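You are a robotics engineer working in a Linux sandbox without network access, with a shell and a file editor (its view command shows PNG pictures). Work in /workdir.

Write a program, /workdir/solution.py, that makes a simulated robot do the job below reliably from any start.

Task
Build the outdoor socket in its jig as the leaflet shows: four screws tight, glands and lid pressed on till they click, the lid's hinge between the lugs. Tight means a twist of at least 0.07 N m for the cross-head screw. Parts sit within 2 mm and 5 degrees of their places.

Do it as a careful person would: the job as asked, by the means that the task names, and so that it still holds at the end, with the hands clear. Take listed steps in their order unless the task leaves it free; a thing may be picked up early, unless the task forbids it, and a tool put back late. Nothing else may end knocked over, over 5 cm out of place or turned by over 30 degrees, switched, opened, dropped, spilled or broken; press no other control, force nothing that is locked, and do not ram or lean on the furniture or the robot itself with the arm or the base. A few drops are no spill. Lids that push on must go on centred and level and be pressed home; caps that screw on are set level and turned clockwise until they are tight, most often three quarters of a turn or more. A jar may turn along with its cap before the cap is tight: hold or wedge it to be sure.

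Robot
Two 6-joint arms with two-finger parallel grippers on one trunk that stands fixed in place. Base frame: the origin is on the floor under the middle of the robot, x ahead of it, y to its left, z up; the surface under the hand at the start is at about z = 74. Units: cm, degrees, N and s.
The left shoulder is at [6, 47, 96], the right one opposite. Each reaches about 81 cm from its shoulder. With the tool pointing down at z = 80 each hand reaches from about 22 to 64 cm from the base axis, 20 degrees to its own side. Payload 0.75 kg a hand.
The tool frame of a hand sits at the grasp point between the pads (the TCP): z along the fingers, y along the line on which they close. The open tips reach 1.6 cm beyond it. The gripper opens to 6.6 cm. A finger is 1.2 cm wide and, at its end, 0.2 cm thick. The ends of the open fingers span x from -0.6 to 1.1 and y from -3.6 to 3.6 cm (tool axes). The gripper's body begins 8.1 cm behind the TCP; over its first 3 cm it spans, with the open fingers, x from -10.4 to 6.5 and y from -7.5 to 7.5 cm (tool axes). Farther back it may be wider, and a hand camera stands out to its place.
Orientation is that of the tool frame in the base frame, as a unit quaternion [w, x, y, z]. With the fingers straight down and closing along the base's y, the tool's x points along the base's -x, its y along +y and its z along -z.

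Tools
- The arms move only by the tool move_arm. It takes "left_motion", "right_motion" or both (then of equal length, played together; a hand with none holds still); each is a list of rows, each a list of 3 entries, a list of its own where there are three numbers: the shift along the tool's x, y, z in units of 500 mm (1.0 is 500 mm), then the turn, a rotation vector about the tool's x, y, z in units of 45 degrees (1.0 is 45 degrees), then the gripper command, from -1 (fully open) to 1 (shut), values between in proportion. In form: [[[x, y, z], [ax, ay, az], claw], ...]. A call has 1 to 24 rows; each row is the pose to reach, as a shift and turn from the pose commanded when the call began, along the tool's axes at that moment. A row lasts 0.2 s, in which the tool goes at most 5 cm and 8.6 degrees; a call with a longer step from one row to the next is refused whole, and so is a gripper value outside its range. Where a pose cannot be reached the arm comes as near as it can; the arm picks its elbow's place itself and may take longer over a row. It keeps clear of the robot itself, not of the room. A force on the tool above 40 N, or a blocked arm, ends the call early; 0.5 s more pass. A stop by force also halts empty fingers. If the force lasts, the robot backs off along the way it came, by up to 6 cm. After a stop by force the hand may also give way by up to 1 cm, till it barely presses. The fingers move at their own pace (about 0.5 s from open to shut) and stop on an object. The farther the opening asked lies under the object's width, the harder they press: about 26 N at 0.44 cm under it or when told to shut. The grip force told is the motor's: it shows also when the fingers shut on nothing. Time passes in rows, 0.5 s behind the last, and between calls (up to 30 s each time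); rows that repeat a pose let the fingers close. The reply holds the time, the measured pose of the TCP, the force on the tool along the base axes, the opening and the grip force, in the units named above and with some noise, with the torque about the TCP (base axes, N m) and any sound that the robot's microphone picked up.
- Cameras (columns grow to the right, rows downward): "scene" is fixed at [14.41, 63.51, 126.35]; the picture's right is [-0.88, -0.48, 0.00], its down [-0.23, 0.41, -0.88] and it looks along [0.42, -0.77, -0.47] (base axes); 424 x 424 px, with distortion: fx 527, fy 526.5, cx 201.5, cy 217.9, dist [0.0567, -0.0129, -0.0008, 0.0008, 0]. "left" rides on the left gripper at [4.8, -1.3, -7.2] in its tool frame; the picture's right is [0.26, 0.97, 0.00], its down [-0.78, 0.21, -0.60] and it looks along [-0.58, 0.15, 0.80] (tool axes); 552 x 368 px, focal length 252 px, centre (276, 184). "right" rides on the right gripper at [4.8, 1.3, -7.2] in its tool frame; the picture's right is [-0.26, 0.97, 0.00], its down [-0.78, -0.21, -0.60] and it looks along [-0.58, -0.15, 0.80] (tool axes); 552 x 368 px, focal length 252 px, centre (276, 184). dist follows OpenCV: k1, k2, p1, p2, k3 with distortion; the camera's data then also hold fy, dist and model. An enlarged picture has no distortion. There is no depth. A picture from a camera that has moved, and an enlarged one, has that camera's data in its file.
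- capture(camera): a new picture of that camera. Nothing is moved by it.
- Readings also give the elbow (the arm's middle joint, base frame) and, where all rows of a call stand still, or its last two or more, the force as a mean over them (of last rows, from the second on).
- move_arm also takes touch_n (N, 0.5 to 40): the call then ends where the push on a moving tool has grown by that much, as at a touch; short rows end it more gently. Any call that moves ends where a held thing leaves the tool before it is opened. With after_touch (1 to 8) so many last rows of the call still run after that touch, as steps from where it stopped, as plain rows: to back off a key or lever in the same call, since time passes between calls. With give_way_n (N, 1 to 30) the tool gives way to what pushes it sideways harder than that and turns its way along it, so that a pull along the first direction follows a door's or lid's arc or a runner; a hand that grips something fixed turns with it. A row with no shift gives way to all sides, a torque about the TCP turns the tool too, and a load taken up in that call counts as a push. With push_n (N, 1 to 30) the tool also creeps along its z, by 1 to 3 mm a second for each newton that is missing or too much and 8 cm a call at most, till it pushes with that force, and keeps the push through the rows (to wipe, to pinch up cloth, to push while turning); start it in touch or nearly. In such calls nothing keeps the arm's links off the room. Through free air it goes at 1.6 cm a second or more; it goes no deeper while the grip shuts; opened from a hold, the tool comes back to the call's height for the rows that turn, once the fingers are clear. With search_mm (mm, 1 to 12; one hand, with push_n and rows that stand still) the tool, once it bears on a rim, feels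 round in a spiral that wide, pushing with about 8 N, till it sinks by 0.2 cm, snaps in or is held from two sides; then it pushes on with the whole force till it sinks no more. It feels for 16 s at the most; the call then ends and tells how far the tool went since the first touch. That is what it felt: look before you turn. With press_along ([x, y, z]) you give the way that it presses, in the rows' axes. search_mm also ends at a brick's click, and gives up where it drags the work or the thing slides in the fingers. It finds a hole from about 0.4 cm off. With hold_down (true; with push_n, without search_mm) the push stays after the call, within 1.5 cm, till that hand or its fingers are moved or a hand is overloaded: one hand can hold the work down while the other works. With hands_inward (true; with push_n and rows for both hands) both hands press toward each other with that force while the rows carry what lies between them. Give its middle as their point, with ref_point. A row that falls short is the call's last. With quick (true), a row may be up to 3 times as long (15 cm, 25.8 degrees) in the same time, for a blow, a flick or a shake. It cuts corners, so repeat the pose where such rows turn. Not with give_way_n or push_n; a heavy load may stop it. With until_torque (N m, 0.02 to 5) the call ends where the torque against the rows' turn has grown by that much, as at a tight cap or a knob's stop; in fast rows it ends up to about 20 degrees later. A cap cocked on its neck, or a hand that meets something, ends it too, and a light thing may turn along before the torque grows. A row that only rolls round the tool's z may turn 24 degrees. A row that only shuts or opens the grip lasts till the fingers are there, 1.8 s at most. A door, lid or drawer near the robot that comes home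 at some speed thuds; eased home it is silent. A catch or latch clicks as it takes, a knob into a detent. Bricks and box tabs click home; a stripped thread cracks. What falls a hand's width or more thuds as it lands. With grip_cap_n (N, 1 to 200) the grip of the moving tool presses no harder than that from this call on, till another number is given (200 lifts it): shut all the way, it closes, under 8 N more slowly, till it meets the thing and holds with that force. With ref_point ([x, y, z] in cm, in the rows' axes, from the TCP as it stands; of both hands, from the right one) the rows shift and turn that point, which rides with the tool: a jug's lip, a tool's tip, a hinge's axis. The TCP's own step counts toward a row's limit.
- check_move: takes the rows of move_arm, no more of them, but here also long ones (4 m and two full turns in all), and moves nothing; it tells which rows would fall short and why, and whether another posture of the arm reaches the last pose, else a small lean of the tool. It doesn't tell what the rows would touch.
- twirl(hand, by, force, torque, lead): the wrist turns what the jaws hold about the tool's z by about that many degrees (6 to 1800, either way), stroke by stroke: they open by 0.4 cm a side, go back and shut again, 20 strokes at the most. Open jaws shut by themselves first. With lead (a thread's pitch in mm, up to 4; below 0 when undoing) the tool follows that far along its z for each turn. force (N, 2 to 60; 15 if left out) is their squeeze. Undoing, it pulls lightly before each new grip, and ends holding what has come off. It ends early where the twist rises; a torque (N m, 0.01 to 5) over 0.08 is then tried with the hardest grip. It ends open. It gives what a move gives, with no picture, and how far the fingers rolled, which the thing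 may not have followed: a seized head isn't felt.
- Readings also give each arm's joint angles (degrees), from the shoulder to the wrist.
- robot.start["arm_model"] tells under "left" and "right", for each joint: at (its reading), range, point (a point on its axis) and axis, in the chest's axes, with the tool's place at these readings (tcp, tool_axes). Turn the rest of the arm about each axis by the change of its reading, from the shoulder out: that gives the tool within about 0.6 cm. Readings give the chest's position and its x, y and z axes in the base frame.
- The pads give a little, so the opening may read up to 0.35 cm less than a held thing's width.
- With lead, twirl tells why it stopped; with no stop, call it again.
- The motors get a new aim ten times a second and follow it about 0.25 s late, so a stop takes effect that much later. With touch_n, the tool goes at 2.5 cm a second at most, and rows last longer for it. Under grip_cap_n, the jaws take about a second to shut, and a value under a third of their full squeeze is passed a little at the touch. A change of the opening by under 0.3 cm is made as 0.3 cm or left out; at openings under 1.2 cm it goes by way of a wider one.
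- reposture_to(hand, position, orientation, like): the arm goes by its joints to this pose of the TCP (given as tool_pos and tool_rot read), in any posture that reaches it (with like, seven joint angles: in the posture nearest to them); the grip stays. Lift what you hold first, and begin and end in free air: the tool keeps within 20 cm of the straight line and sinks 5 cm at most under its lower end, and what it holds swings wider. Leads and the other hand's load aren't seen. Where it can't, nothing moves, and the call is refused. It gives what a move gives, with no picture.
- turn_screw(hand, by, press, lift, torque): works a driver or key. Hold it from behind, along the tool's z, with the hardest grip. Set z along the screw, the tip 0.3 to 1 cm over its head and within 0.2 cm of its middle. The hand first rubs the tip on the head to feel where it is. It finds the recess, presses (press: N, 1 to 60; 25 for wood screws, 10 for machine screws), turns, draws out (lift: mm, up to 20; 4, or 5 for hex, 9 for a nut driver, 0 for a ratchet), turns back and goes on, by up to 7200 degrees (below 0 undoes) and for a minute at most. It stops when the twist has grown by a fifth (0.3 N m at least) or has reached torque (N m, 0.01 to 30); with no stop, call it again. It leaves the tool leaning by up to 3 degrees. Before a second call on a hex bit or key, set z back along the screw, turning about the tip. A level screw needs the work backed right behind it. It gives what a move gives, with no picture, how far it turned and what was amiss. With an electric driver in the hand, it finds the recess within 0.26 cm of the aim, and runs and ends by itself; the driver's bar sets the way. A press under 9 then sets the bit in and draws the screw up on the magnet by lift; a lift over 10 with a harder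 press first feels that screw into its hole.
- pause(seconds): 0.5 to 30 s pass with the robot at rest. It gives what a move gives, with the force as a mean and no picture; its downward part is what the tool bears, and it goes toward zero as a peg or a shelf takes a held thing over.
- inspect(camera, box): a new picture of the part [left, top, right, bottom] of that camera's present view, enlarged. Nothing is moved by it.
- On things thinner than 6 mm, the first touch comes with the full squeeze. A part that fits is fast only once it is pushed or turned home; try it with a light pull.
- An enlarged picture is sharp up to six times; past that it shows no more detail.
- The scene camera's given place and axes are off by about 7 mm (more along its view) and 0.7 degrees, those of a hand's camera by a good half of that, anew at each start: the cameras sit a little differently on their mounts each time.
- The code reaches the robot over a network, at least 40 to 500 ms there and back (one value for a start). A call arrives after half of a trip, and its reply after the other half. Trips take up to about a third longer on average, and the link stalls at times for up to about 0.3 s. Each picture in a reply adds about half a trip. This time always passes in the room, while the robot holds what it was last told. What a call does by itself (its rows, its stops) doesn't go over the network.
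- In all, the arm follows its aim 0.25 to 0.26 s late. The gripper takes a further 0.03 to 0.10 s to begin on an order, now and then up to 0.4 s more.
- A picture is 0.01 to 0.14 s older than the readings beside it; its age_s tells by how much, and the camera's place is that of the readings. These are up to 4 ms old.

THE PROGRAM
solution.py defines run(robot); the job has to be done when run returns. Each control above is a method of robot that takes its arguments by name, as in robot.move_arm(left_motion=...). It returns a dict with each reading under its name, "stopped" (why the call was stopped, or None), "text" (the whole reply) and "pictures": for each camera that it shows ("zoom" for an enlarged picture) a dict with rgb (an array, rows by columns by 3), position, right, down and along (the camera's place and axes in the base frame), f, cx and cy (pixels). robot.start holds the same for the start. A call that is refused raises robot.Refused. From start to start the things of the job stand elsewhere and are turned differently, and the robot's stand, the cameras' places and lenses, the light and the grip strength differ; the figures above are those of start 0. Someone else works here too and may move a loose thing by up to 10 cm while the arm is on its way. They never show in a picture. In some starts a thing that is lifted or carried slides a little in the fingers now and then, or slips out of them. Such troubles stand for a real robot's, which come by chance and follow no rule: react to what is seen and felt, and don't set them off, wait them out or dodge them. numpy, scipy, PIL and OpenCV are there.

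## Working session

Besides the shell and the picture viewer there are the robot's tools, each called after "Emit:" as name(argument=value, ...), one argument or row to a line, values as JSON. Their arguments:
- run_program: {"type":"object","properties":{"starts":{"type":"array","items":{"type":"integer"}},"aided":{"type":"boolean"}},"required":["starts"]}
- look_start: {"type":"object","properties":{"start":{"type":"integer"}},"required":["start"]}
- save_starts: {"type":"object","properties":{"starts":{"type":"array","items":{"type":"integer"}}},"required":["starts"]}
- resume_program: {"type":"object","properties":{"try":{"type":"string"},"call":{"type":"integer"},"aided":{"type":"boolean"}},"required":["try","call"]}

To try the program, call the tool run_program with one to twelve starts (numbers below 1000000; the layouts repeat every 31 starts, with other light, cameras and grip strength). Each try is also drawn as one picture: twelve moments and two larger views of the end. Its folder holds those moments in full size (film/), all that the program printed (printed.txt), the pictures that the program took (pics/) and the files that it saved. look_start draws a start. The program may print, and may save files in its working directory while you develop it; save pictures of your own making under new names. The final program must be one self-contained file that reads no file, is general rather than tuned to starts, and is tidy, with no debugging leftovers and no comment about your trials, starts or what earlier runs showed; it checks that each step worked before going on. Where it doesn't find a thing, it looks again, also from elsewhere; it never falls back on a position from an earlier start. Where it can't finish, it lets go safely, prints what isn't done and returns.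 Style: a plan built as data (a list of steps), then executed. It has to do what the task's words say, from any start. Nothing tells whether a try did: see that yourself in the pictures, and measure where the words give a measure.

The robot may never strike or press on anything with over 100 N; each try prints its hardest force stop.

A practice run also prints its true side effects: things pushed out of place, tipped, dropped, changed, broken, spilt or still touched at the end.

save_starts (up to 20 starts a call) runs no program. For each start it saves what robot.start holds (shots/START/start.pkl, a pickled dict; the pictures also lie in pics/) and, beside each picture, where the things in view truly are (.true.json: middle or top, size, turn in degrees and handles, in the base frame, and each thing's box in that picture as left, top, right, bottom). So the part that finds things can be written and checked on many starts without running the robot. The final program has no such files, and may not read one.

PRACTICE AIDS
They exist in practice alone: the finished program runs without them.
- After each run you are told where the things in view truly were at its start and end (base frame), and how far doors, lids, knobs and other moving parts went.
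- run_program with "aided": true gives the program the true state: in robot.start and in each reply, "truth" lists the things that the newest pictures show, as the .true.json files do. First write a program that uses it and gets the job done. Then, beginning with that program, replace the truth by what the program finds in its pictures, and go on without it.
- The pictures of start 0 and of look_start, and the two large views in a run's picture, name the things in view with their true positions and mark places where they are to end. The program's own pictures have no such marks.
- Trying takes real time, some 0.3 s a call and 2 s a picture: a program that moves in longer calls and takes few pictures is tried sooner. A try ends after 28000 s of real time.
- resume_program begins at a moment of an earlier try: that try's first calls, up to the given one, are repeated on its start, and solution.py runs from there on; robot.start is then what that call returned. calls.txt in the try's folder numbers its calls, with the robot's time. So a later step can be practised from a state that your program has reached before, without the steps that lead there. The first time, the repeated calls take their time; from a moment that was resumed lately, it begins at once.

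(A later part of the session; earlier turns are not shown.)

```bash
cd /workdir; cat src/80_hands.py src/83_driver.py
```

```text
# ---------------------------------------------------------------- picking up and setting down

RELAYS = [(x, y) for x in (29, 32, 35, 38, 41, 44) for y in range(-18, 19, 3)]


class Hands(Eyes):
    """Picks parts up, and passes them from hand to hand or from grip to grip by way of the table."""

    def risk(self, arm, part, grip, T, obstacles, seated=False):
        """How awkward it is for an arm to hold a part at T, coming down its axis; inf if it cannot."""
        drop, lift, opening = (grip.drop, part.lift, grip.loose) if seated else (0, 3.0, grip.opening)
        q = arm.solve(T @ pose(Z * drop) @ grip.T, spare=2)
        above = None if q is None else arm.solve(T @ pose(Z * lift) @ grip.T, q, spare=2)
        if above is None or np.abs(above - q).max() > 45:
            return np.inf
        balls = np.vstack([self.balls(arm, p, opening, False) for p in (q, above)])
        tips, body = (self.room(balls[which], obstacles, False) for which in (balls[:, 3] == 0, balls[:, 3] > 0))
        if tips < part.gap or body < 0:
            return np.inf
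        cramp = min(np.min(np.minimum(p - JOINT_LOW, JOINT_HIGH - p) / (1, 1, 2, 2, 1, 2)) for p in (q, above))
        straight = min(abs(q[4]), abs(above[4]))
        near = 0.3 / (min(tips, 2) - part.gap + 0.2) + 1 / (min(body, 2.5) + 0.3) - 0.35
        near += 2.5 * max(1.5 - self.room(balls[balls[:, 3] > 0], [t for t in obstacles if t is self.driver]), 0)
        return near + 3 / min(cramp, 15) + max(20 - straight, 0) / 10 + seated * max(45 - q[2], 0) / 20 + 8 * drop ** 2

    def choices(self, part, poses, seated=False):
        """Each (risk, arm, grip, pose) with which the part can be held in one of these poses, the best first."""
        obstacles = self.placed(part)
        found = [(self.risk(arm, part, grip, T, obstacles, seated) + grip.cost / 2, arm, grip, T)
                 for arm in self.arms for T in poses for grip in part.grips + ([] if seated else part.pinches)]
        return sorted((f for f in found if f[0] < np.inf), key=lambda f: f[0])

    def relays(self, part, away):
        """Free places on the table that both hands reach, at least so far from where the part is."""
        def space(place):
            ball = np.array([[*place, TABLE + 5, 0]])
            return min([6.0] + [t.shape.distance(apply(inv(t.T), ball[:, :3] - Z * h))[0] - part.radius
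                                for t in self.placed(part) for h in (4.5, 2)])

        def rank(place):
            far = max(norm(arm.shoulder[:2] - place) for arm in self.arms)
            return max(far - 56, 0) + 2 * (6 - space(place)) + 0.05 * norm(part.T[:2, 3] - place)

        best = []
        for place in sorted(RELAYS, key=rank):
            if space(place) > 1.5 and norm(part.T[:2, 3] - place) > away and all(norm(np.subtract(place, p)) > 5 for p in best):
                best.append(place)
        return [flat(*place, TABLE - part.shape.low[2]) for place in best[:4]]

    def plan(self, part, aside=False):
        """The next move with a part: the arm, the grip, the pose to bring it to, and whether that is its seat.

        None if there is no way.  With `aside` the part is only to be put elsewhere on the table.
        """
        seats = part.alike(self.jig.T @ part.seat)
        if not part.round:
            seats = seats[:1]
        firsts = self.choices(part, part.alike(part.T))
        lasts = self.choices(part, seats, True)
        if not firsts or not lasts:
            return None
        ends = {}
        for risk, arm, grip, T in lasts:
            ends.setdefault((arm, grip), (risk, T))
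        plans = [(risk + ends[arm, grip][0], arm, grip, T, ends[arm, grip][1], True)
                 for risk, arm, grip, T in firsts if (arm, grip) in ends and not aside]
        best = min(plans, key=lambda p: p[0], default=(np.inf,))
        starts = {}
        for risk, arm, grip, T in firsts:
            starts.setdefault((arm, grip), (risk, T))
        obstacles = self.placed(part)

        def cheapest(options, poses, bound):
            """The best of these ways to hold the part that also works in one of the poses."""
            found = (bound,)
            for (arm, grip), (risk, T) in options.items():
                for place in poses if risk + grip.cost / 2 + 0.35 < found[0] else ():
                    total = risk + grip.cost / 2 + self.risk(arm, part, grip, place, obstacles)
                    if total < found[0]:
                        found = (total, arm, grip, T, place)
            return found

        for place in self.relays(part, 12 * aside) if part.colour else ():
            for yaw in np.arange(0, 1 if part.round else part.period, 15):
                poses = part.alike(place @ turned(Z * yaw))[::2 if part.round else 1]
                onward = cheapest(ends, poses, best[0] - firsts[0][0] - 0.5)
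                there = cheapest(starts, poses, best[0] - onward[0] - 0.2) if len(onward) > 1 else ()
                if len(there) > 1:
                    best = (there[0] + onward[0] + 0.2, *there[1:], False)
        if len(best) == 1:
            return None
        _, arm, grip, start, goal, last = best
        grip.cost += 0.3                       # so that another one gets its turn if this one fails
        grip = copy.copy(grip)
        grip.T = inv(part.T) @ start @ grip.T
        return arm, grip, goal @ inv(start) @ part.T, last

    def carrier(self, part):
        """The stand if the part is on it, else the part itself."""
        return self.stand if any(held is part for held, _ in self.stand.holds) else part

    def holder(self, thing):
        return next((arm for arm in self.arms if arm.held is thing), None)

    def pick(self, arm, part, grip):
        """Takes hold of a part and lifts it.  Gives False if it lies elsewhere than was thought."""
        def above(height):
            return part.T @ grip.T @ pose(-Z * height / math.cos(math.radians(grip.lean)))

        depth = part.shape.high[2] - apply(grip.T, TIP)[2]
        before = part.T
        hover = above(depth + 2.5)
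        arm.jaws(grip.opening)
        self.travel(arm, hover if arm.solve(hover) is not None else pose(Z * 3) @ part.T @ grip.T)
        carrier = self.carrier(part)
        if not (self.locate(arm, carrier, 1.0, 8) and (carrier is part or self.locate(arm, part, 0.4, 8))):
            carrier.lose()
            return False
        moved = untwist(inv(before) @ part.T)
        if norm(moved[:3]) > 2.5 or abs(moved[5]) > 20 or self.risk(arm, part, grip, part.T, self.placed(part)) == np.inf:
            return False
        for _ in range(4):
            arm.go(above(depth + 0.6), rest=2)
            if not self.locate(arm, part, 0.1):
                return False
            if norm(arm.off(above(depth + 0.6))) < 0.3:
                break
        goal = part.T @ grip.T
        rise = TABLE + 0.15 - apply(goal, hand_cloud(grip.opening, arm.sign)[:, :3])[:, 2].min()
        if rise > 0.15:
            arm.settle(pose(Z * (rise + 0.15)) @ goal, within=0.15, depth=0.15)
            arm.feel(pose(Z * (rise - 0.15)) @ goal, -Z, 0.6, step=0.12)
        else:
            arm.settle(goal, goal[:3, 2], within=0.15, depth=0.1, tries=8)
        tool = arm.T
        arm.jaws(0, part.squeeze)
        if not grip.least < arm.width < grip.width + 0.3:
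            arm.jaws(grip.opening)
            arm.go(above(depth + 2))
            return False
        arm.held, arm.grip, arm.grasped = part, inv(tool) @ part.T, arm.width
        arm.grip[1, 3] = inv(grip.T)[1, 3]
        for thing in self.things:
            thing.hold([h for h in thing.holds if thing is not part and h[0] is not part])
        arm.go(pose(Z * 3) @ arm.T, step=0.6, rest=2)
        arm.lifted = arm.q
        if not grip.rough:
            self.regard(arm, 0.15, 2)
        return True

    def release(self, arm, opening):
        part, arm.held = arm.held, None
        part.T = arm.T @ arm.grip
        arm.jaws(opening)
        return part

    def set_down(self, arm, grip, T):
        """Sets the held part on the table."""
        part = arm.held
        self.travel(arm, pose(Z * 3) @ T @ inv(arm.grip))
        if not grip.rough:
            self.regard(arm)
        tool, foot = T @ inv(arm.grip), apply(arm.grip, Z * part.shape.low[2])
        arm.go(pose(Z * 1.0) @ tool, step=0.5)
        arm.feel(tool, -Z, 1.2, foot)
        arm.push([np.zeros(3)])
        self.release(arm, grip.opening)
        part.T, part.height = levelled(part.T, T[2, 3]), T[2, 3]
        arm.go(pose(Z * 3.5) @ arm.T, rest=2)
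        if not self.locate(arm, part, 0.8, 48 if grip.rough else 8):
            part.lose()

# ---------------------------------------------------------------- the electric driver

DRIVER_GRIPS = [Grip(4.2, 6.0, z, heading, 82, True, 0.4, 0, z / 10 + abs(heading) / 5)
                for z in (15.5, 17, 18.5) for heading in (0, -4, 4, -8, 8, -12, 12)]


class Driving(Hands):
    """Works the electric driver.  The hand holds it from the side, so that its camera sees the bit."""

    def comfort(self, arm, poses, opening, obstacles):
        """How much room the joints and the hand have in these tool poses; below 0 if they will not do."""
        q, least = arm.solve(poses[0]), 3.0
        for T in poses:
            q = None if q is None else arm.solve(T, q)
            if q is None:
                return -9.0
            cramp = np.min(np.minimum(q - JOINT_LOW, JOINT_HIGH - q) / (1, 1, 2, 2, 1, 2))
            least = min(least, (cramp - 2) / 4, (abs(q[4]) - 15) / 8, self.room(self.balls(arm, q, opening, False), obstacles))
        return least

    def take_driver(self):
        driver = self.driver

        def poses(grip):
            T = driver.T @ grip.T
            return [T, T @ pose(-Z * 7), pose(Z * 8.5) @ T]

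        def merit(arm, grip):
            return self.comfort(arm, poses(grip), grip.opening, self.placed(driver)) - grip.cost

        self.search([driver])
        arm, grip = max(itertools.product(self.arms, DRIVER_GRIPS), key=lambda way: merit(*way))
        arm.jaws(grip.opening)
        self.travel(arm, poses(grip)[1])
        if not self.locate(arm, driver, 1.0, 8):
            driver.lose()
            raise Trouble('the driver is not where it was')
        grip = max(DRIVER_GRIPS, key=lambda grip: merit(arm, grip))
        driver.hold([])
        for back in (5, 3.2):
            arm.go(driver.T @ grip.T @ pose(-Z * back), rest=2)
            self.locate(arm, driver, 0.2)
        T = driver.T @ grip.T
        arm.settle(T, T[:3, 2], within=0.12, depth=0.12)
        tool, self.at_block = arm.T, (arm.shift, arm.tilt)
        arm.jaws(0)
        arm.held, arm.grip, arm.grasped = driver, inv(tool) @ driver.T, arm.width
        arm.go(pose(Z * 8.5) @ tool, step=0.7, rest=2)
        self.regard(arm, 0.3, 5)
        return arm

    def stance(self, arm, tip, stroke=np.zeros(3), headings=range(-80, 81, 10)):
        """The driver's pose with its bit at that point, turned so that the arm has most room there and after a stroke."""
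        def merit(T):
            poses = [pose(shift) @ T @ inv(arm.grip) for shift in (Z * 5, Z * 0, stroke)]
            return self.comfort(arm, poses, arm.width, obstacles) - abs(yaw_of(T) - np.median(headings)) / 200

        obstacles = self.placed()
        return max((flat(*tip, heading) for heading in headings), key=merit)

    def clearing(self, part):
        """The nearest place where a hand gets at a part from many sides, and to which it can slide straight."""
        def free(shift):
            points = [apply(pose(shift * k) @ part.T, part.spots) + Z * 0.3 for k in np.linspace(0, 1, 10)]
            gaps = [self.room(np.c_[p, np.zeros(len(p))], obstacles, False) for p in points]
            return all(gap > min(gaps[0] - 0.05 + 0.15 * k, 1.0) for k, gap in enumerate(gaps))

        def sides(shift):
            T = pose(part.T[:3, 3] + shift)
            return len({heading for heading, grip in probes for arm in self.arms
                        if self.risk(arm, part, grip, T, obstacles) < 1.5})

        obstacles, z = self.placed(part), apply(part.grips[0].T, TIP)[2]
        probes = [(heading, grip) for heading in range(-90, 91, 15) for grip in grips(0, OPEN, z, (heading,), (22, 36, 48))]
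        for shift in (np.r_[way, 0] * far for far in range(3, 28, 2) for way in ring(1, 24)):
            if free(shift) and sides(shift) >= 5:
                return part.T[:3, 3] + shift
        raise Trouble('there is no room to move the %s to' % part.name)

    def rake(self, part):
        """Pushes a part over the table with the driver's bit, stroke by stroke, to where a hand reaches it."""
        def stroke():
            way = unit(goal - part.T[:3, 3])
            behind = -((apply(part.T, part.shape.points) - part.T[:3, 3]) @ way).min() + 1.0
            tip = part.T[:3, 3] - way * behind
            return np.r_[tip[:2], max(part.height - 1.0, TABLE + 0.35)], way * min(norm(goal - part.T[:3, 3]) + 1, 4.2)

        goal = self.clearing(part)
        arm = self.holder(self.driver) or self.take_driver()
        for _ in range(20):
            if norm(goal - part.T[:3, 3]) < 1.5:
                return
            T = self.stance(arm, *stroke())
            self.travel(arm, pose(Z * 3) @ T @ inv(arm.grip), 1.0)
            self.regard(arm)
            before = part.T[:3, 3]
            if not self.locate(arm, part, 1.0, 16):
                raise Trouble('the %s does not show' % part.name)
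            goal = goal + part.T[:3, 3] - before
            tip, shift = stroke()
            tool = pose(tip, T) @ inv(arm.grip)
            for step in (Z * 3, Z * 0, shift, shift * 0.85, shift * 0.85 + Z * 3):
                arm.go(pose(step) @ tool, step=0.4)
            part.T = pose(shift * 0.6) @ part.T
            if not self.locate(arm, part, 2.0, 56):
                part.lose()
                self.search([part])
```

```bash
cd /workdir; cat src/85_job.py src/88_plan.py src/90_run.py; cat dev/tail.py dev/full.py dev/mk.py
```

```text
# ---------------------------------------------------------------- the job

SEEKING = np.vstack([[0, 0], ring(0.18, 5)[[0, 2, 4, 1, 3]], ring(0.35, 7)[[0, 3, 6, 2, 5, 1, 4]]])    # strokes across a hole


class Job(Driving):
    """The steps of the leaflet."""

    def calibrate_cameras(self):
        for arm in self.arms:
            self.calibrate(arm)

    def survey(self):
        self.search(self.things[:8])

    def fetch(self, part, aside=False):
        """Gets a part into a hand that can seat it, and gives that arm, the grip and the seat.  Or only puts it aside."""
        self.stow_driver()
        if self.holder(part):
            self.travel(self.holder(part), self.holder(part).lifted)
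            self.regard(self.holder(part), 0.3, 4)
        for _ in range(10):
            if not self.holder(part):
                self.search([self.carrier(part)])
                self.errand = self.plan(part, aside)
                if not self.errand:
                    self.make_way(part)
                    continue
                if not self.pick(self.errand[0], part, self.errand[1]):
                    continue
            arm, grip, goal, last = self.errand
            if not last:
                self.set_down(arm, grip, goal)
            if last or aside:
                return arm, grip, goal
        raise Trouble('could not get hold of the ' + part.name)

    def make_way(self, part):
        """Puts aside what keeps the hands from a part or its seat, or else rakes the part out to where they reach it."""
        for other in (self.strip, self.gasket, self.insert, self.lid):
            if other is not part and other.T is not None and not other.fixed:
                T, other.T = other.T, None
                helps = self.plan(part)
                other.T = T
                if helps and self.plan(other, True):
                    self.fetch(other, True)
                    return
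        if not part.pinches or part.T[2, 3] > part.height + 0.5 or not self.choices(part, [self.jig.T @ part.seat], True):
            raise Trouble('there is no way to bring the %s to its place' % part.name)
        self.rake(part)
        self.stow_driver()

    def sight_jig(self, arm, tool):
        """Corrects the hand's pose by the jig, from a place near `tool` where the held part hides little of it."""
        def merit(T):
            q = arm.solve(T, goal, spare=1)
            if q is None or self.room(self.balls(arm, q, arm.width), self.placed()) < 1.5:
                return -np.inf
            view = inv(T @ arm.camera)
            points = apply(view @ self.jig.T, self.jig.spots)
            shapes = [(make_fingers(round(arm.width, 2)), inv(arm.camera)), (arm.held.shape, inv(arm.camera) @ arm.grip)]
            shown = arm.lens.holds(arm.lens.pixels(points)) & (cast(shapes, points)[2] < 0)
            return min(shown.mean(), 0.6) - 0.006 * arm.apart(q, goal)

        goal = arm.solve(tool, spare=-90)
        views = [pose((x, y, z)) @ tool for x in (-8, -4, -2, 0, 2, 4) for y in (-8, -4, 0, 4, 8) for z in (0, 3)]
        for k, T in enumerate(sorted(views, key=merit, reverse=True)[:4]):
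            self.travel(arm, arm.solve(T, goal, spare=-90))
            if self.locate(arm, self.jig, sure=0.6 - 0.04 * k):
                return
            arm.forget()
        raise Trouble('the jig does not show')

    def line_up(self, arm, seat, height, reference, within=0.08, blind=False):
        """Brings the held part to rest on the axis of its seat, that far from it.  `blind`: the view may be lost there."""
        part, way, place = arm.held, -seat[:3, 2], inv(reference.T) @ seat
        for attempt in range(6):
            self.regard(arm)
            if not self.locate(arm, reference, sure=0.45) and not (blind and arm.doubt()[0] < 0.3):
                arm.forget()
                raise Trouble('the %s does not show' % reference.name)
            T, point = reference.T @ place @ pose(Z * height) @ inv(arm.grip), apply(arm.grip, Z * part.shape.low[2])
            off = arm.off(T, point)
            print('  line up', off.round(2), rotvec(arm.T @ inv(T)).round(1))  # DEV
            if arm.near(T, way, point, within * 1.2 + attempt ** 2 / 100, 0.25) and norm(rotvec(arm.T @ inv(T))) < 1.2 + attempt / 5:
                return T, point
            arm.settle(T, way, point, within * (1 + attempt / 4))
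        raise Trouble('the %s cannot be lined up' % part.name)

    def bring(self, part):
        """Fetches a part and holds it before its seat."""
        arm, grip, seat = self.fetch(part)
        tool = seat @ pose(Z * part.lift) @ inv(arm.grip)
        self.sight_jig(arm, tool)
        self.travel(arm, tool)
        return arm, grip, seat

    def leave(self, arm, grip, seat, away=4.0):
        """Lets go of a part at its seat and backs off."""
        part = self.release(arm, grip.loose)
        part.T, part.fixed = seat, True
        arm.go(pose(seat[:3, 2] * away) @ arm.T, step=0.6, rest=2)
        arm.jaws(OPEN)

    def misfit(self, arm, part, reference):
        """How far a part is seen to lie from its seat: shift and turn in its own axes.  None if it does not show."""
        if not self.locate(arm, reference, sure=0.45):
            return None
        pic = self.snap(arm, apply(part.T, part.shape.points), 1.0)
        prior = spread(0.3, 0.3, 4, 4) if part.period else spread(0.3, 0.02, 4, 4)
        fit = self.match(arm, pic, part, [part.T] * 2, 0.6, prior)
        return untwist(inv(part.T) @ arm.T @ arm.camera @ fit.T) if fit.score > 0.55 and fit.count > 60 else None

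    def verify(self, arm, part, reference, across=0.2, up=0.25, tilt=3.0):
        """Makes sure that a part lies in its seat."""
        seat, off = part.T, self.misfit(arm, part, reference)
        for arm, q in self.viewpoints(part.middle, 18) if off is None else ():
            self.travel(arm, q)
            off = self.misfit(arm, part, self.jig)
            if off is not None:
                break
        print('  misfit', part.name, off)  # DEV
        if off is None:
            raise Trouble('the %s does not show in its place' % part.name)
        if norm(off[:2]) > across or abs(off[2]) > up or norm(off[3:]) > tilt:
            part.T, part.fixed = seat @ twist(off), False
            raise Trouble('the %s does not sit right' % part.name)

    def build_in(self, part):
        """From now on the jig is known by the looks of this part too."""
        self.jig.hold(self.jig.holds + [(part, inv(self.jig.T) @ part.T)])

    def press_home(self, arm, way, point, forces):
        """Pushes ever harder till there is a click."""
        T = arm.T
        for force in forces:
            arm.push([way * force * k for k in (0.7, 0.85, 1)], point, T)
            print('   press', force, arm.off(T, point).round(2), arm.force.round(1))  # DEV
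            if 'snap' in arm.heard:
                break
        arm.push([way * force * k for k in (0.6, 0.3, 0)], point, arm.T)
        return 'snap' in arm.heard

    def poke(self, arm, spot):
        """Presses down on a spot under the hand with the shut fingers till there is a click."""
        point = min((TIP + X * x for x in (-0.48, 0.48)), key=lambda p: apply(arm.T, p)[2])
        T = pose(spot - apply(arm.T, point)) @ arm.T
        arm.jaws(0)
        arm.settle(pose(Z * 0.9) @ T, point=point, within=0.15)
        arm.feel(T, -Z, 0.3, point)
        clicked = self.press_home(arm, -Z, point, (10, 15, 20, 25, 30, 34))
        arm.go(pose(Z * 4) @ T, step=0.6, rest=2)
        arm.jaws(OPEN)
        return clicked

    def seat_box(self):
        arm, grip, seat = self.bring(self.box)
        _, point = self.line_up(arm, seat, 5.9, self.jig, 0.1)
        arm.feel(seat @ inv(arm.grip), -Z, 0.4, point, force=5, step=0.4)
        self.leave(arm, grip, seat)
        self.verify(arm, self.box, self.jig)
        self.build_in(self.box)

    def seat_strip(self):
        """Lets the end in the fingers find the pocket, and draws the other end over it."""
        arm, grip, seat = self.bring(self.strip)
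        self.line_up(arm, seat, 4.0, self.jig, 0.12)
        T, point = self.line_up(arm, pose(-X * 0.15) @ seat, 0.8, self.jig, 0.06, blind=True)
        low = pose(-Z * 0.7) @ T
        strokes = np.outer((-0.05, -0.18, -0.32, 0, 0.15, 0.28, 0, -0.2, -0.4, 0), Y)
        if not arm.wriggle(low, -Z, apply(arm.grip, Z), strokes, max(grip.drop - 0.1, 0.2), 3) and grip.drop < 0.25:
            arm.go(pose(Z * 5) @ T, step=0.5)
            raise Trouble('the terminal strip does not go into its pocket')
        arm.wriggle(pose(Y * arm.off(low)[1]) @ low, -Z, point, [X * 0.3], 0)
        self.regard(arm)  # DEV
        self.locate(arm, self.jig, sure=0.45)  # DEV
        print('  held at', untwist(inv(seat) @ arm.T @ arm.grip))  # DEV
        grip.loose = arm.width + 0.32
        self.leave(arm, grip, seat, 5.0)
        self.verify(arm, self.strip, self.box, 0.2, 0.3, 5)

    def seat_gland(self, number):
        gland = self.glands[number]
        arm, grip, seat = self.bring(gland)
        _, point = self.line_up(arm, seat, 1.2, self.jig, 0.06)
        T, way, arm.heard = seat @ inv(arm.grip), -seat[:3, 2], ''
        inside = (arm.feel(T, way, 0.3, point, force=4) < 0.6 or
                  arm.wriggle(pose(-way * 0.4) @ T, way, point, SEEKING @ seat[:3, :2].T, 0.2))
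        if not (inside and self.press_home(arm, way, point, (10, 14, 18, 22, 26))):
            arm.go(seat @ pose(Z * gland.lift) @ inv(arm.grip), step=0.4)
            raise Trouble('the %s did not click' % gland.name)
        self.leave(arm, grip, seat, gland.lift)

    def seat_gasket(self):
        arm, grip, seat = self.bring(self.gasket)
        self.line_up(arm, seat, 1.3, self.jig, 0.12)
        self.line_up(arm, seat, grip.drop, self.jig, 0.06)
        self.leave(arm, grip, seat)
        self.verify(arm, self.gasket, self.jig)
        self.build_in(self.gasket)

    def seat_insert(self):
        arm, grip, seat = self.bring(self.insert)
        self.line_up(arm, seat, 3.5, self.jig, 0.2)
        _, point = self.line_up(arm, seat, 1.0, self.jig, 0.05)
        arm.feel(seat @ inv(arm.grip), -Z, 0.3, point, force=4)
        self.leave(arm, grip, seat)
        self.verify(arm, self.insert, self.jig)
        self.build_in(self.insert)

    def seat_screw(self, number):
        screw = self.screws[number]
        arm, grip, seat = self.bring(screw)
        for k in range(8):
            T, point = self.line_up(arm, pose(np.r_[0.35 * SEEKING[max(k - 2, 0)], 0]) @ seat, 1.5, self.jig, 0.04)
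            if arm.feel(pose(-Z * 1.5) @ T, -Z, 0.0, point, force=2.0, step=0.25) < 0.38:
                break
            arm.go(pose(Z * 0.3) @ T, step=0.4)
        else:
            raise Trouble('%s does not go into its hole' % screw.name)
        self.leave(arm, grip, seat)
        self.verify(arm, screw, self.jig, 0.25, 0.3, 20)

    def drive(self, number):
        """Runs a screw in till the driver's clutch clicks."""
        screw = self.screws[number]
        arm = self.holder(self.driver) or self.take_driver()
        hole = apply(self.jig.T, screw.seat[:3, 3])
        head = self.stance(arm, hole)
        self.travel(arm, pose(Z * 2) @ head @ inv(arm.grip))
        if self.locate(arm, self.jig, sure=0.45) and self.locate(arm, screw, 0.2):
            head[:2, 3] += np.clip(screw.T[:3, 3] - hole, -0.08, 0.08)[:2]
        _, tip = self.line_up(arm, head, 0.6, self.jig, 0.15)
        T = head @ inv(arm.grip)
        for _ in range(4):
            arm.settle(pose(-Z * 0.1) @ T, point=tip, within=0.08, depth=0.15)
            arm.feel(T, -Z, 1.0, tip, force=1.5)
            if arm.near(T, Z, tip, 0.2, 1.0):
                break
        arm.heard, forces = '', np.linspace(2, 12, 5)
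        for _ in range(8):
            arm.push([-Z * force for force in forces], tip, pose(Z * arm.off(T, tip)[2]) @ T, rest=10)
            forces = [12]
            if 'click' in arm.heard:
                break
        sunk = arm.near(pose(-Z * 0.8) @ T, Z, tip, 0.3, 0.25)
        print('   drive', arm.off(T, tip), arm.force)  # DEV
        arm.push([-Z * 6, -Z * 2], tip)
        unwound = arm.T @ arm.grip @ turned(Z * 3) @ inv(arm.grip)
        arm.go(unwound, step=0.3, rest=2)
        arm.go(pose(Z * 1.8) @ unwound, step=0.25, rest=2)
        if 'click' not in arm.heard or not sunk:
            raise Trouble('%s did not run in tight' % screw.name)
        screw.T = pose(hole - Z * 0.43)

    def stow_driver(self):
        arm = self.holder(self.driver)
        if not arm:
            return
        arm.shift, arm.tilt = self.at_block
        self.bore.T = self.block.T
        mouth = self.stance(arm, self.bore.T[:3, 3], -Z * BORE_DEPTH, yaw_of(self.block.T) + np.arange(-15, 16, 3))
        self.travel(arm, pose(Z * 2.5) @ mouth @ inv(arm.grip))
        if not self.locate(arm, self.bore, 1.2):
            raise Trouble('the hole in the tool block does not show')
        above, tip = self.line_up(arm, pose(self.bore.T[:3, 3], mouth), 0.8, self.bore, 0.12)
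        if arm.feel(pose(-Z * (0.8 + BORE_DEPTH)) @ above, -Z, 0.8, tip, force=3.5, step=0.4) > 1:
            arm.go(above, step=0.5)
            raise Trouble('the driver does not go into the tool block')
        arm.push([np.zeros(3)])
        self.release(arm, OPEN)
        self.driver.T = pose(self.bore.T[:3, 3] - Z * BORE_DEPTH, levelled(self.driver.T))
        self.driver.hold([(self.block, inv(self.driver.T) @ self.block.T)])
        arm.go(arm.T @ pose(-Z * 7), rest=2)

    def seat_lid(self):
        arm, grip, seat = self.bring(self.lid)
        self.line_up(arm, seat, 1.8, self.jig, 0.15)
        _, point = self.line_up(arm, seat, 0.9, self.jig, 0.05)
        T, arm.heard = seat @ inv(arm.grip), ''
        if arm.feel(T, -Z, 0.2, point, force=4) > 0.38 and not arm.wriggle(T, -Z, point, SEEKING @ seat[:3, :2].T, 0.35):
            arm.go(pose(Z * self.lid.lift) @ T, step=0.4)
            raise Trouble('the lid does not go on')
        self.leave(arm, grip, seat)
        if 'snap' not in arm.heard and not self.poke(arm, apply(seat, Z * 0.95)):
            self.lid.fixed = False
            raise Trouble('the lid did not click')
        self.verify(arm, self.lid, self.jig, 0.25, 0.4, 9)

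    def clear_hands(self):
        for arm in self.arms:
            self.park(arm)

    def give_up(self):
        """Puts down what the hands hold and takes them clear."""
        for arm in self.arms:
            with contextlib.suppress(Trouble, self.robot.Refused):
                if arm.held is self.driver:
                    self.stow_driver()
                elif arm.held:
                    arm.held.T = arm.T @ arm.grip
                    places = [p @ T for p in self.relays(arm.held, 0) for T in self.spun(arm.held, np.eye(4), 30)]
                    for place in [p for p in places if arm.solve(p @ inv(arm.grip), spare=5) is not None][:1]:
                        self.set_down(arm, self.errand[1], place)
                self.park(arm)


# ---------------------------------------------------------------- the plan

PLAN = [
    ('see how the cameras sit', Job.calibrate_cameras),
    ('find the jig, the parts and the driver', Job.survey),
    ('set the box into the jig', Job.seat_box),
    ('lay the terminal strip into its pocket', Job.seat_strip),
    ('press in the right gland', Job.seat_gland, 0),
    ('press in the left gland', Job.seat_gland, 1),
    ('lay the gasket on the box', Job.seat_gasket),
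    ('set the insert on the gasket', Job.seat_insert),
    *[('stand screw %d in its hole' % (k + 1), Job.seat_screw, k) for k in range(4)],
    *[('drive screw %d tight' % (k + 1), Job.drive, k) for k in (0, 3, 1, 2)],
    ('put the driver back', Job.stow_driver),
    ('press the lid on', Job.seat_lid),
    ('take the hands clear', Job.clear_hands),
]


def attempt(job, task, step, arguments):
    """Does a step, and again if it goes wrong.  Tells whether it worked in the end."""
    for _ in range(4):
        try:
            step(job, *arguments)
            return True
        except (Trouble, job.robot.Refused) as trouble:
            print('Trying to %s: %s' % (task, trouble))
    return False


def run(robot):
    job = Job(robot)
    for number, (task, step, *arguments) in enumerate(PLAN):
        if not attempt(job, task, step, arguments):
            job.give_up()
            print('Not done: ' + '; '.join(left[0] for left in PLAN[number:]))
            return
    print('The socket is built.')

# ================================================================ DEV
import pickle, base64, zlib
np.set_printoptions(suppress=True, linewidth=200, precision=2)
import builtins
_out = open('dev.txt', 'w')
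def print(*a, **k):
    builtins.print(*a, **k, file=_out, flush=True)
    if str(a[0]).startswith(('TROUBLE', 'ALL DONE', 'CRASH')): builtins.print(*a)
class Counted:
    def __init__(s, robot, n=0):
        s._r, s.n, s.pics, s.truth, s.clock = robot, n, 0, None, 0
        s.start = robot.start
    def __getattr__(s, k):
        f = getattr(s._r, k)
        if k == 'Refused': return f
        def g(**a):
            s.n += 1
            r = f(**a)
            if k == 'inspect': s.pics += 1
            s.truth = r.get('truth', s.truth); s.clock = r.get('clock', s.clock)
            if k == 'check_move' and 'short' in r['text']: print('  [%d] CHECK' % s.n, r['text'][:400])
            if 'out of reach' in r['text']: print('  [%d] SHORT' % s.n, [l for l in r['text'].split('\n') if 'out of reach' in l])
            if r.get('stopped'): print('  [%d] STOPPED' % s.n, r['stopped'])
            for l in r['text'].split('\n'):
                if any(w in l.lower() for w in ('sound', 'snap', 'click', 'thud', 'crack', 'heard', 'microphone')): print('  [%d] ' % s.n, l[:200])
            return r
        return g
LOG = []
_match = Eyes.match
def _m(self, arm, pic, thing, guesses, reach, prior):
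    fit = _match(self, arm, pic, thing, guesses, reach, prior)
    if pic.f > arm.lens.f * 1.001 or len(guesses) < 4:
        W = arm.T @ arm.camera @ fit.T; g = min(guesses, key=lambda g: norm(rotvec(inv(g) @ W)))
        print('  [%d p%d] %s sees %s %.2f n%d reach %.1f d' % (self.robot.n, self.robot.pics, arm.side[0], thing.name, fit.score, fit.count, reach), (W - g)[:3, 3], rotvec(W @ inv(g)).round(1))
        names = {id(t.shape): t.name for t in self.things}
        LOG.append(dict(n=self.robot.n, p=self.robot.pics, side=arm.side, name=thing.name, holds=[(h.name, T) for h, T in thing.holds], T=fit.T, score=fit.score, guesses=guesses, reach=reach, prior=prior,
                        others=[(names.get(id(s), round(arm.width, 2)), T) for s, T in self.around(arm, thing, guesses[0])],
                        cam=arm.T @ arm.camera, camera=arm.camera, q=arm.q, truth=self.robot.truth, shift=arm.shift.copy(), tilt=arm.tilt))
    return fit
Eyes.match = _m
def traced(cls, name, show):
    f = getattr(cls, name)
    def g(self, *a, **k):
        r = f(self, *a, **k); print('[%d] %s' % (self.robot.n, name), show(self, r, *a, **k)); return r
    setattr(cls, name, g)
traced(Driving, 'clearing', lambda s, r, p: (p.T[:3, 3], r))
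traced(Hands, 'plan', lambda s, r, p, *a: r and (p.name, a, r[0].side, r[1].lean, apply(r[1].T, TIP), 'F' if r[1].flipped else 'n', r[2][:2, 3], round(yaw_of(r[2])), (r[2] @ r[1].T)[:3, 2], r[3]))
traced(Hands, 'pick', lambda s, r, arm, p, g: (r, arm.width, None if not r else untwist(g.T @ arm.grip)))
traced(Arm, 'jaws', lambda s, r, o, *a: (o, s.width))
traced(Arm, 'settle', lambda s, r, T, *a, **k: (s.off(T), rotvec(s.T @ inv(T))))
SET = []
_follow = Arm.follow
def _f(self, path, learn=0.6, rest=1, **o):
    sag, q0 = self.sag.copy(), self.q
    r = _follow(self, path, learn, rest, **o)
    if learn != 0.6: SET.append(dict(n=self.robot.n, side=self.side, path=path[-5:], q0=q0, q=self.q, sag=sag, way=self.way, off=self.off(self.tool(path[-1])), held=self.held and self.held.name))
    return r
Arm.follow = _f
def dump(b):
    idx = lambda t: None if t is None else b.things.index(t)
    return dict(n=b.robot.n, pics=b.robot.pics, start={k: v for k, v in b.robot.start.items()},
                arms=[{k: (idx(v) if k == 'held' else v) for k, v in a.__dict__.items() if k not in ('robot', 'lens')} for a in b.arms],
                things=[dict({k: v for k, v in t.__dict__.items() if k in ('T', 'fixed', 'height', 'done')}, holds=[(idx(h), T) for h, T in t.holds]) for t in b.things],
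                extra=getattr(b, 'extra', None), at_block=getattr(b, 'at_block', None))
def mark(b, name):
    d = dump(b); st = d['start'] = {k: v for k, v in d['start'].items() if k != 'truth'}
    st['pictures'] = {k: {kk: (vv[:1, :1] * 0 if kk == 'rgb' else vv) for kk, vv in v.items()} for k, v in st['pictures'].items()}
    pickle.dump(d, open('at_%s.pkl' % name, 'wb')); print('MARK', name, 'call', b.robot.n, 'clock', b.robot.clock)
def begin(cls, robot, state):
    if state is None:
        b = cls(Counted(robot)); b.extra = None; return b
    d = pickle.loads(zlib.decompress(base64.b64decode(state)))
    r = Counted(robot, d['n']); r.start = d['start']
    for v in r.start['pictures'].values(): v['rgb'] = np.zeros((368, 552, 3), np.uint8)
    b = cls(r); b.extra = d['extra']; b.at_block = d.get('at_block')
    for a, s in zip(b.arms, d['arms']):
        a.__dict__.update(s); a.held = None if s['held'] is None else b.things[s['held']]
    for t, s in zip(b.things, d['things']):
        t.__dict__.update(s); t.hold([(b.things[i], T) for i, T in s['holds']])
    return b
def tru(b, name):
    for t in b.robot.truth or []:
        if name in t['name']: print('  TRUTH', t['name'], t['centre'], 'yaw', wrap(t.get('yaw', 0) + 90), 'tilt', t.get('tilt'))
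def run(robot):
    b = begin(Job, robot, STATE)
    try: experiment(b)
    except Trouble as e: print('TROUBLE', e)
    except Exception:
        import traceback; print('CRASH', traceback.format_exc()[-700:])
    finally:
        pickle.dump(LOG, open('log.pkl', 'wb')); pickle.dump(SET, open('set.pkl', 'wb')); mark(b, 'end'); print(('.' * 99 + '\n') * 0, end='')
def again(f, *a, n=3):
    for k in range(n):
        try: return f(*a)
        except Slipped as e: print('SLIP', e)
    raise Trouble('slips')
def near_truth(b, name, p):
    c=[t for t in b.robot.truth or [] if name in t['name']]
    if c:
        t=min(c,key=lambda x:norm(np.subtract(x['centre'][:2],p[:2]))); print('  TRUTH', t['name'], t.get('pivot',t['centre']), 'yaw', t.get('yaw',t.get('now')), 'tilt', t.get('tilt'), t.get('foot_top_z','')); return t
def experiment(b):
    import time,traceback
    for k,(task,step,*args) in enumerate(PLAN):
        if k<(b.extra or 0): continue
        b.extra=k; mark(b,'s%d'%k); print('STEP',k,task); t0=time.process_time()
        for attempt in range(3):
            try: step(b,*args); break
            except (Trouble,b.robot.Refused) as e: print('TROUBLE in',k,task,':',e)
        else: return
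        print('CPU %.0f'%(time.process_time()-t0))
    print('ALL DONE')
# usage: mk.py experiment.py [RUN_START mark]
import sys,glob,base64,zlib,pickle
s=''.join(open(f).read() for f in sorted(glob.glob('/workdir/src/[1-8]*.py')))+open('/workdir/dev/tail.py').read()+open(sys.argv[1]).read()
st=None
if len(sys.argv)>2:
    f=sorted(glob.glob('/workdir/runs/%s*/at_%s.pkl'%(sys.argv[2],sys.argv[3])),key=len)[0]; raw=open(f,'rb').read(); st=base64.b64encode(zlib.compress(raw)).decode(); print(f,'call',pickle.loads(raw)['n'])
open('/workdir/solution.py','w').write(s+'\nSTATE=%r\n'%st)
compile(open('/workdir/solution.py').read(),'s','exec')
```

```bash
cd /workdir; sed -n 265,280p src/60_cell.py; cat dev/lib.py
```

```text
        yield [ends[0][0], ends[1][0], goal]
        for k in range(400):
            first, last = (exits[min(draw.geometric(0.5), len(exits)) - 1] for exits in ends)
            middle = [raised(q, min(4 + k / 3, 22)) for q in (first, last)]
            if k > 50 and k % 2:
                via = (first + last) / 2 + draw.normal(size=6) * (15, 15, 15, 35, 25, 35) - (0, 18, 0, 0, 0, 0)
                middle.insert(1, np.clip(via, JOINT_LOW + 5, JOINT_HIGH - 5))
            yield [first, *middle, last, goal]

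    def travel(self, arm, T, margin=2.0):
        """Takes the hand to a pose or a posture through free air."""
        goal = arm.solve(T) if np.ndim(T) == 2 else T
        if goal is None:
            raise Trouble('the %s arm does not reach where it should' % arm.side)
        other = self.other(arm)
        if norm(other.T[:3, 3] - arm.tool(goal)[:3, 3]) < 32 and not other.held:
import glob,sys
sys.path.insert(0,'/workdir/dev')
from u import save,mont,load,truth
import pickle,json,time
import os
for _f in sorted(glob.glob('/workdir/src/*.py')):
    if os.path.basename(_f)<os.environ.get('UPTO','89'): exec(compile(open(_f).read(),_f,'exec'))
np.set_printoptions(suppress=True,linewidth=200,precision=3)
def picfile(run,i):
    f=glob.glob(f'/workdir/runs/{run:03d}_*/pics/{i:03d}_*.png')[0]
    d=json.load(open(f[:-3]+'json')); d['rgb']=cv2.imread(f)[...,::-1].copy(); return Picture(d)
def draw(pic,items,k=2,crop=True,gain=1.0):
    im=cv2.resize(np.clip(pic.rgb*float(gain),0,255).astype(np.uint8),None,fx=k,fy=k,interpolation=cv2.INTER_CUBIC); us=[]
    for i,(sh,T) in enumerate(items):
        o=Outline(pic,sh,T,[x for j,x in enumerate(items) if j!=i],3.0)
        if not len(o.P): continue
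        u,n,off,w=o.search(pic,T,3); g=(w*np.exp(-.5*(off/1.)**2)).max(1)
        if i==0: us=u
        for p,q,sg in zip(u,g,o.signed):
            c=((0,255,0) if sg else (0,255,255)) if q>.3 else ((255,0,0) if sg else (255,0,255))
            x,y=np.round((p+.5)*k-.5).astype(int); im[max(y,0):y+2,max(x,0):x+2]=c
    if crop and len(us):
        a=np.maximum((us.min(0)-15)*k,0).astype(int); b=((us.max(0)+15)*k).astype(int); im=im[a[1]:b[1],a[0]:b[0]]
    return im
def tune(make,par,free,obs,iters=6,widths=(3,1.5,1),step=0.01,verbose=True,prior=None):
    "obs: list of [pic,T,others]; refines poses and the shape's parameters together"
    for it in range(iters):
        wd=widths[min(it*len(widths)//iters,len(widths)-1)]
        sh=make(**par); H=np.eye(len(free))/0.3**2; b=np.zeros(len(free))
        shp=[make(**{**par,k:par[k]+step}) for k in free]; sc=[]
        from scipy.spatial import cKDTree
        for ob in obs:
            pic=ob[0]; f=refine(pic,sh,ob[1],ob[2],widths=(wd,),prior=prior); ob[1]=T=f.T; sc.append(f.score)
            o=Outline(pic,sh,T,ob[2],2.0); u,n,off,w=o.search(pic,T,int(2.5*wd+2))
            near=w*np.exp(-.5*(off/wd)**2); tot=near.sum(1); r=(near*off).sum(1)/np.maximum(tot,1e-9); W=tot/(tot+.25)
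            J=o.slopes(pic,T,np.zeros(3)); K=[]
            for s2 in shp:
                o2=Outline(pic,s2,T,ob[2],2.0); u2,n2=o2.project(pic,T)
                dd,ii=cKDTree(np.c_[u2,n2*6]).query(np.c_[u,n*6])
                K.append(np.where(dd<2.5,np.sum((u2[ii]-u)*unit(n+n2[ii]),1)/step,0))
            K=np.array(K).T; A=(J.T*W)@J+(np.eye(6)*1e-3 if prior is None else prior); B=(J.T*W)@K; Ai=inv(A)
            H+=(K.T*W)@K-B.T@Ai@B; b+=(K.T*W)@r-B.T@Ai@((J.T*W)@r)
        d=np.linalg.solve(H,b)
        for k,x in zip(free,d): par[k]+=float(np.clip(x,-.15,.15))
    if verbose: print({k:round(v,3) for k,v in par.items()},'\n sd',np.sqrt(np.diag(inv(H))),'\n scores',np.round(sc,2))
    return par
def rectify(pic,T,o,a,b,ra,rb,ppc=40,gain=1.,grid=1.):
    "plane o+a*s+b*t in the frame T (camera frame); s to the right, t upward"
    s=np.arange(ra[0],ra[1],1/ppc); t=np.arange(rb[1],rb[0],-1/ppc); S,Tt=np.meshgrid(s,t)
    u=pic.pixels(apply(T,np.array(o)+S[...,None]*np.array(a)+Tt[...,None]*np.array(b))).astype(np.float32)
    im=np.clip(cv2.remap(pic.rgb,u[...,0],u[...,1],cv2.INTER_CUBIC)*float(gain),0,255).astype(np.uint8)
    for x in np.arange(np.ceil(ra[0]/grid)*grid,ra[1],grid):
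        i=int(round((x-ra[0])*ppc)); im[::4,min(i,im.shape[1]-1)]=(255,0,0) if abs(x)<1e-6 else (0,255,0); cv2.putText(im,f'{x:g}',(i+1,10),0,.35,(255,255,0))
    for y in np.arange(np.ceil(rb[0]/grid)*grid,rb[1],grid):
        j=int(round((rb[1]-y)*ppc)); im[min(j,im.shape[0]-1),::4]=(255,0,0) if abs(y)<1e-6 else (0,255,0); cv2.putText(im,f'{y:g}',(0,j-1),0,.35,(255,255,0))
    return im
def rundir(run): return sorted(glob.glob(f'/workdir/runs/{run}*'),key=len)[0]
def zoom(run,p):
    f=[f for f in sorted(glob.glob(rundir(run)+'/pics/*_zoom.png'),key=lambda f:int(f.split('/')[-1].split('_')[0])) if '/000_' not in f]
    n=pickle.load(open(rundir(run)+'/at_end.pkl','rb')).get('pics') or max(log(run))
    f=f[len(f)-n+p-1]
    d=json.load(open(f[:-3]+'json')); d['rgb']=cv2.imread(f)[...,::-1].copy(); return Picture(d)
SH={'jig':'JIG','stand':'STAND','electric driver':'DRIVER','box':'BOX','insert':'INSERT','lid':'LID','gasket':'GASKET','terminal strip':'STRIP','right gland':'GLAND','left gland':'GLAND','tool block':'BLOCK','gasket rest':'REST'}
def shape_of(n): return make_fingers(n) if not isinstance(n,str) else SCREW if 'screw' in n else globals()[SH[n]]
def log(run): return {e['p']:e for e in pickle.load(open(rundir(run)+'/log.pkl','rb'))}
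def ob(run,p):
    e=log(run)[p]; return [zoom(run,p),e['T'],[(shape_of(n),T) for n,T in e['others']]]
class Rb: pass
def bench(run,markname='end',cls=None):
    d=pickle.load(open(rundir(run)+'/at_%s.pkl'%markname,'rb')); r=Rb(); r.start=d['start']; r.n=0
    for v in r.start['pictures'].values(): v['rgb']=np.zeros((368,552,3),np.uint8)
    b=(cls or Job)(r)
    for a,s in zip(b.arms,d['arms']):
        a.__dict__.update(s); a.held=None if s['held'] is None else b.things[s['held']]
    for t,s in zip(b.things,d['things']):
        t.__dict__.update(s); t.hold([(b.things[i],T) for i,T in s['holds']])
    return b
def stand_at(b,e):
    arm=getattr(b,e['side']); arm.shift,arm.tilt,arm.q,arm.camera=e['shift'].copy(),e['tilt'],e['q'],e['camera']
    T=e['cam']@inv(e['camera']); arm.reading=pose(T[:3,3]-arm.shift,arm.tilt.T@T[:3,:3]); return arm

def look_of(e):
    sh=shape_of(e['name']); H=e.get('holds',[])
    return Shape(sh.solids+[s.moved(T) for n,T in H for s in shape_of(n).solids],sh.marks+[s.moved(T) for n,T in H for s in shape_of(n).marks])
def why(b,part,poses,seated,arms=None,show=25):
    rows=[]
    for arm in arms or b.arms:
      for T in poses:
        for g in part.grips:
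            drop,lift,op=(g.drop,part.lift,g.loose) if seated else (0,3.,g.opening)
            q=arm.solve(T@pose(Z*drop)@g.T,np.array([0,0,0,0,60,0]),spare=2)
            if q is None: continue
            ab=arm.solve(T@pose(Z*lift)@g.T,q,spare=2)
            B=b.balls(arm,q,op,False); gaps={t.name:round(float(b.room(B,[t],False)),2) for t in b.placed(part)}; gaps['table']=round(float(b.room(B,[],False)),2)
            k=min(gaps,key=gaps.get)
            if gaps[k]>=gaps['table']: k='table/back'
            rows.append((min(gaps.values()),arm.side[0],g.lean,'F' if g.flipped else 'n',(T@g.T)[:3,2].round(2),(T@g.T)[:3,1].round(2),k,q.round(0),None if ab is None else round(np.abs(ab-q).max())))
    for r in sorted(rows,key=lambda r:-r[0])[:show]: print(*r)
```

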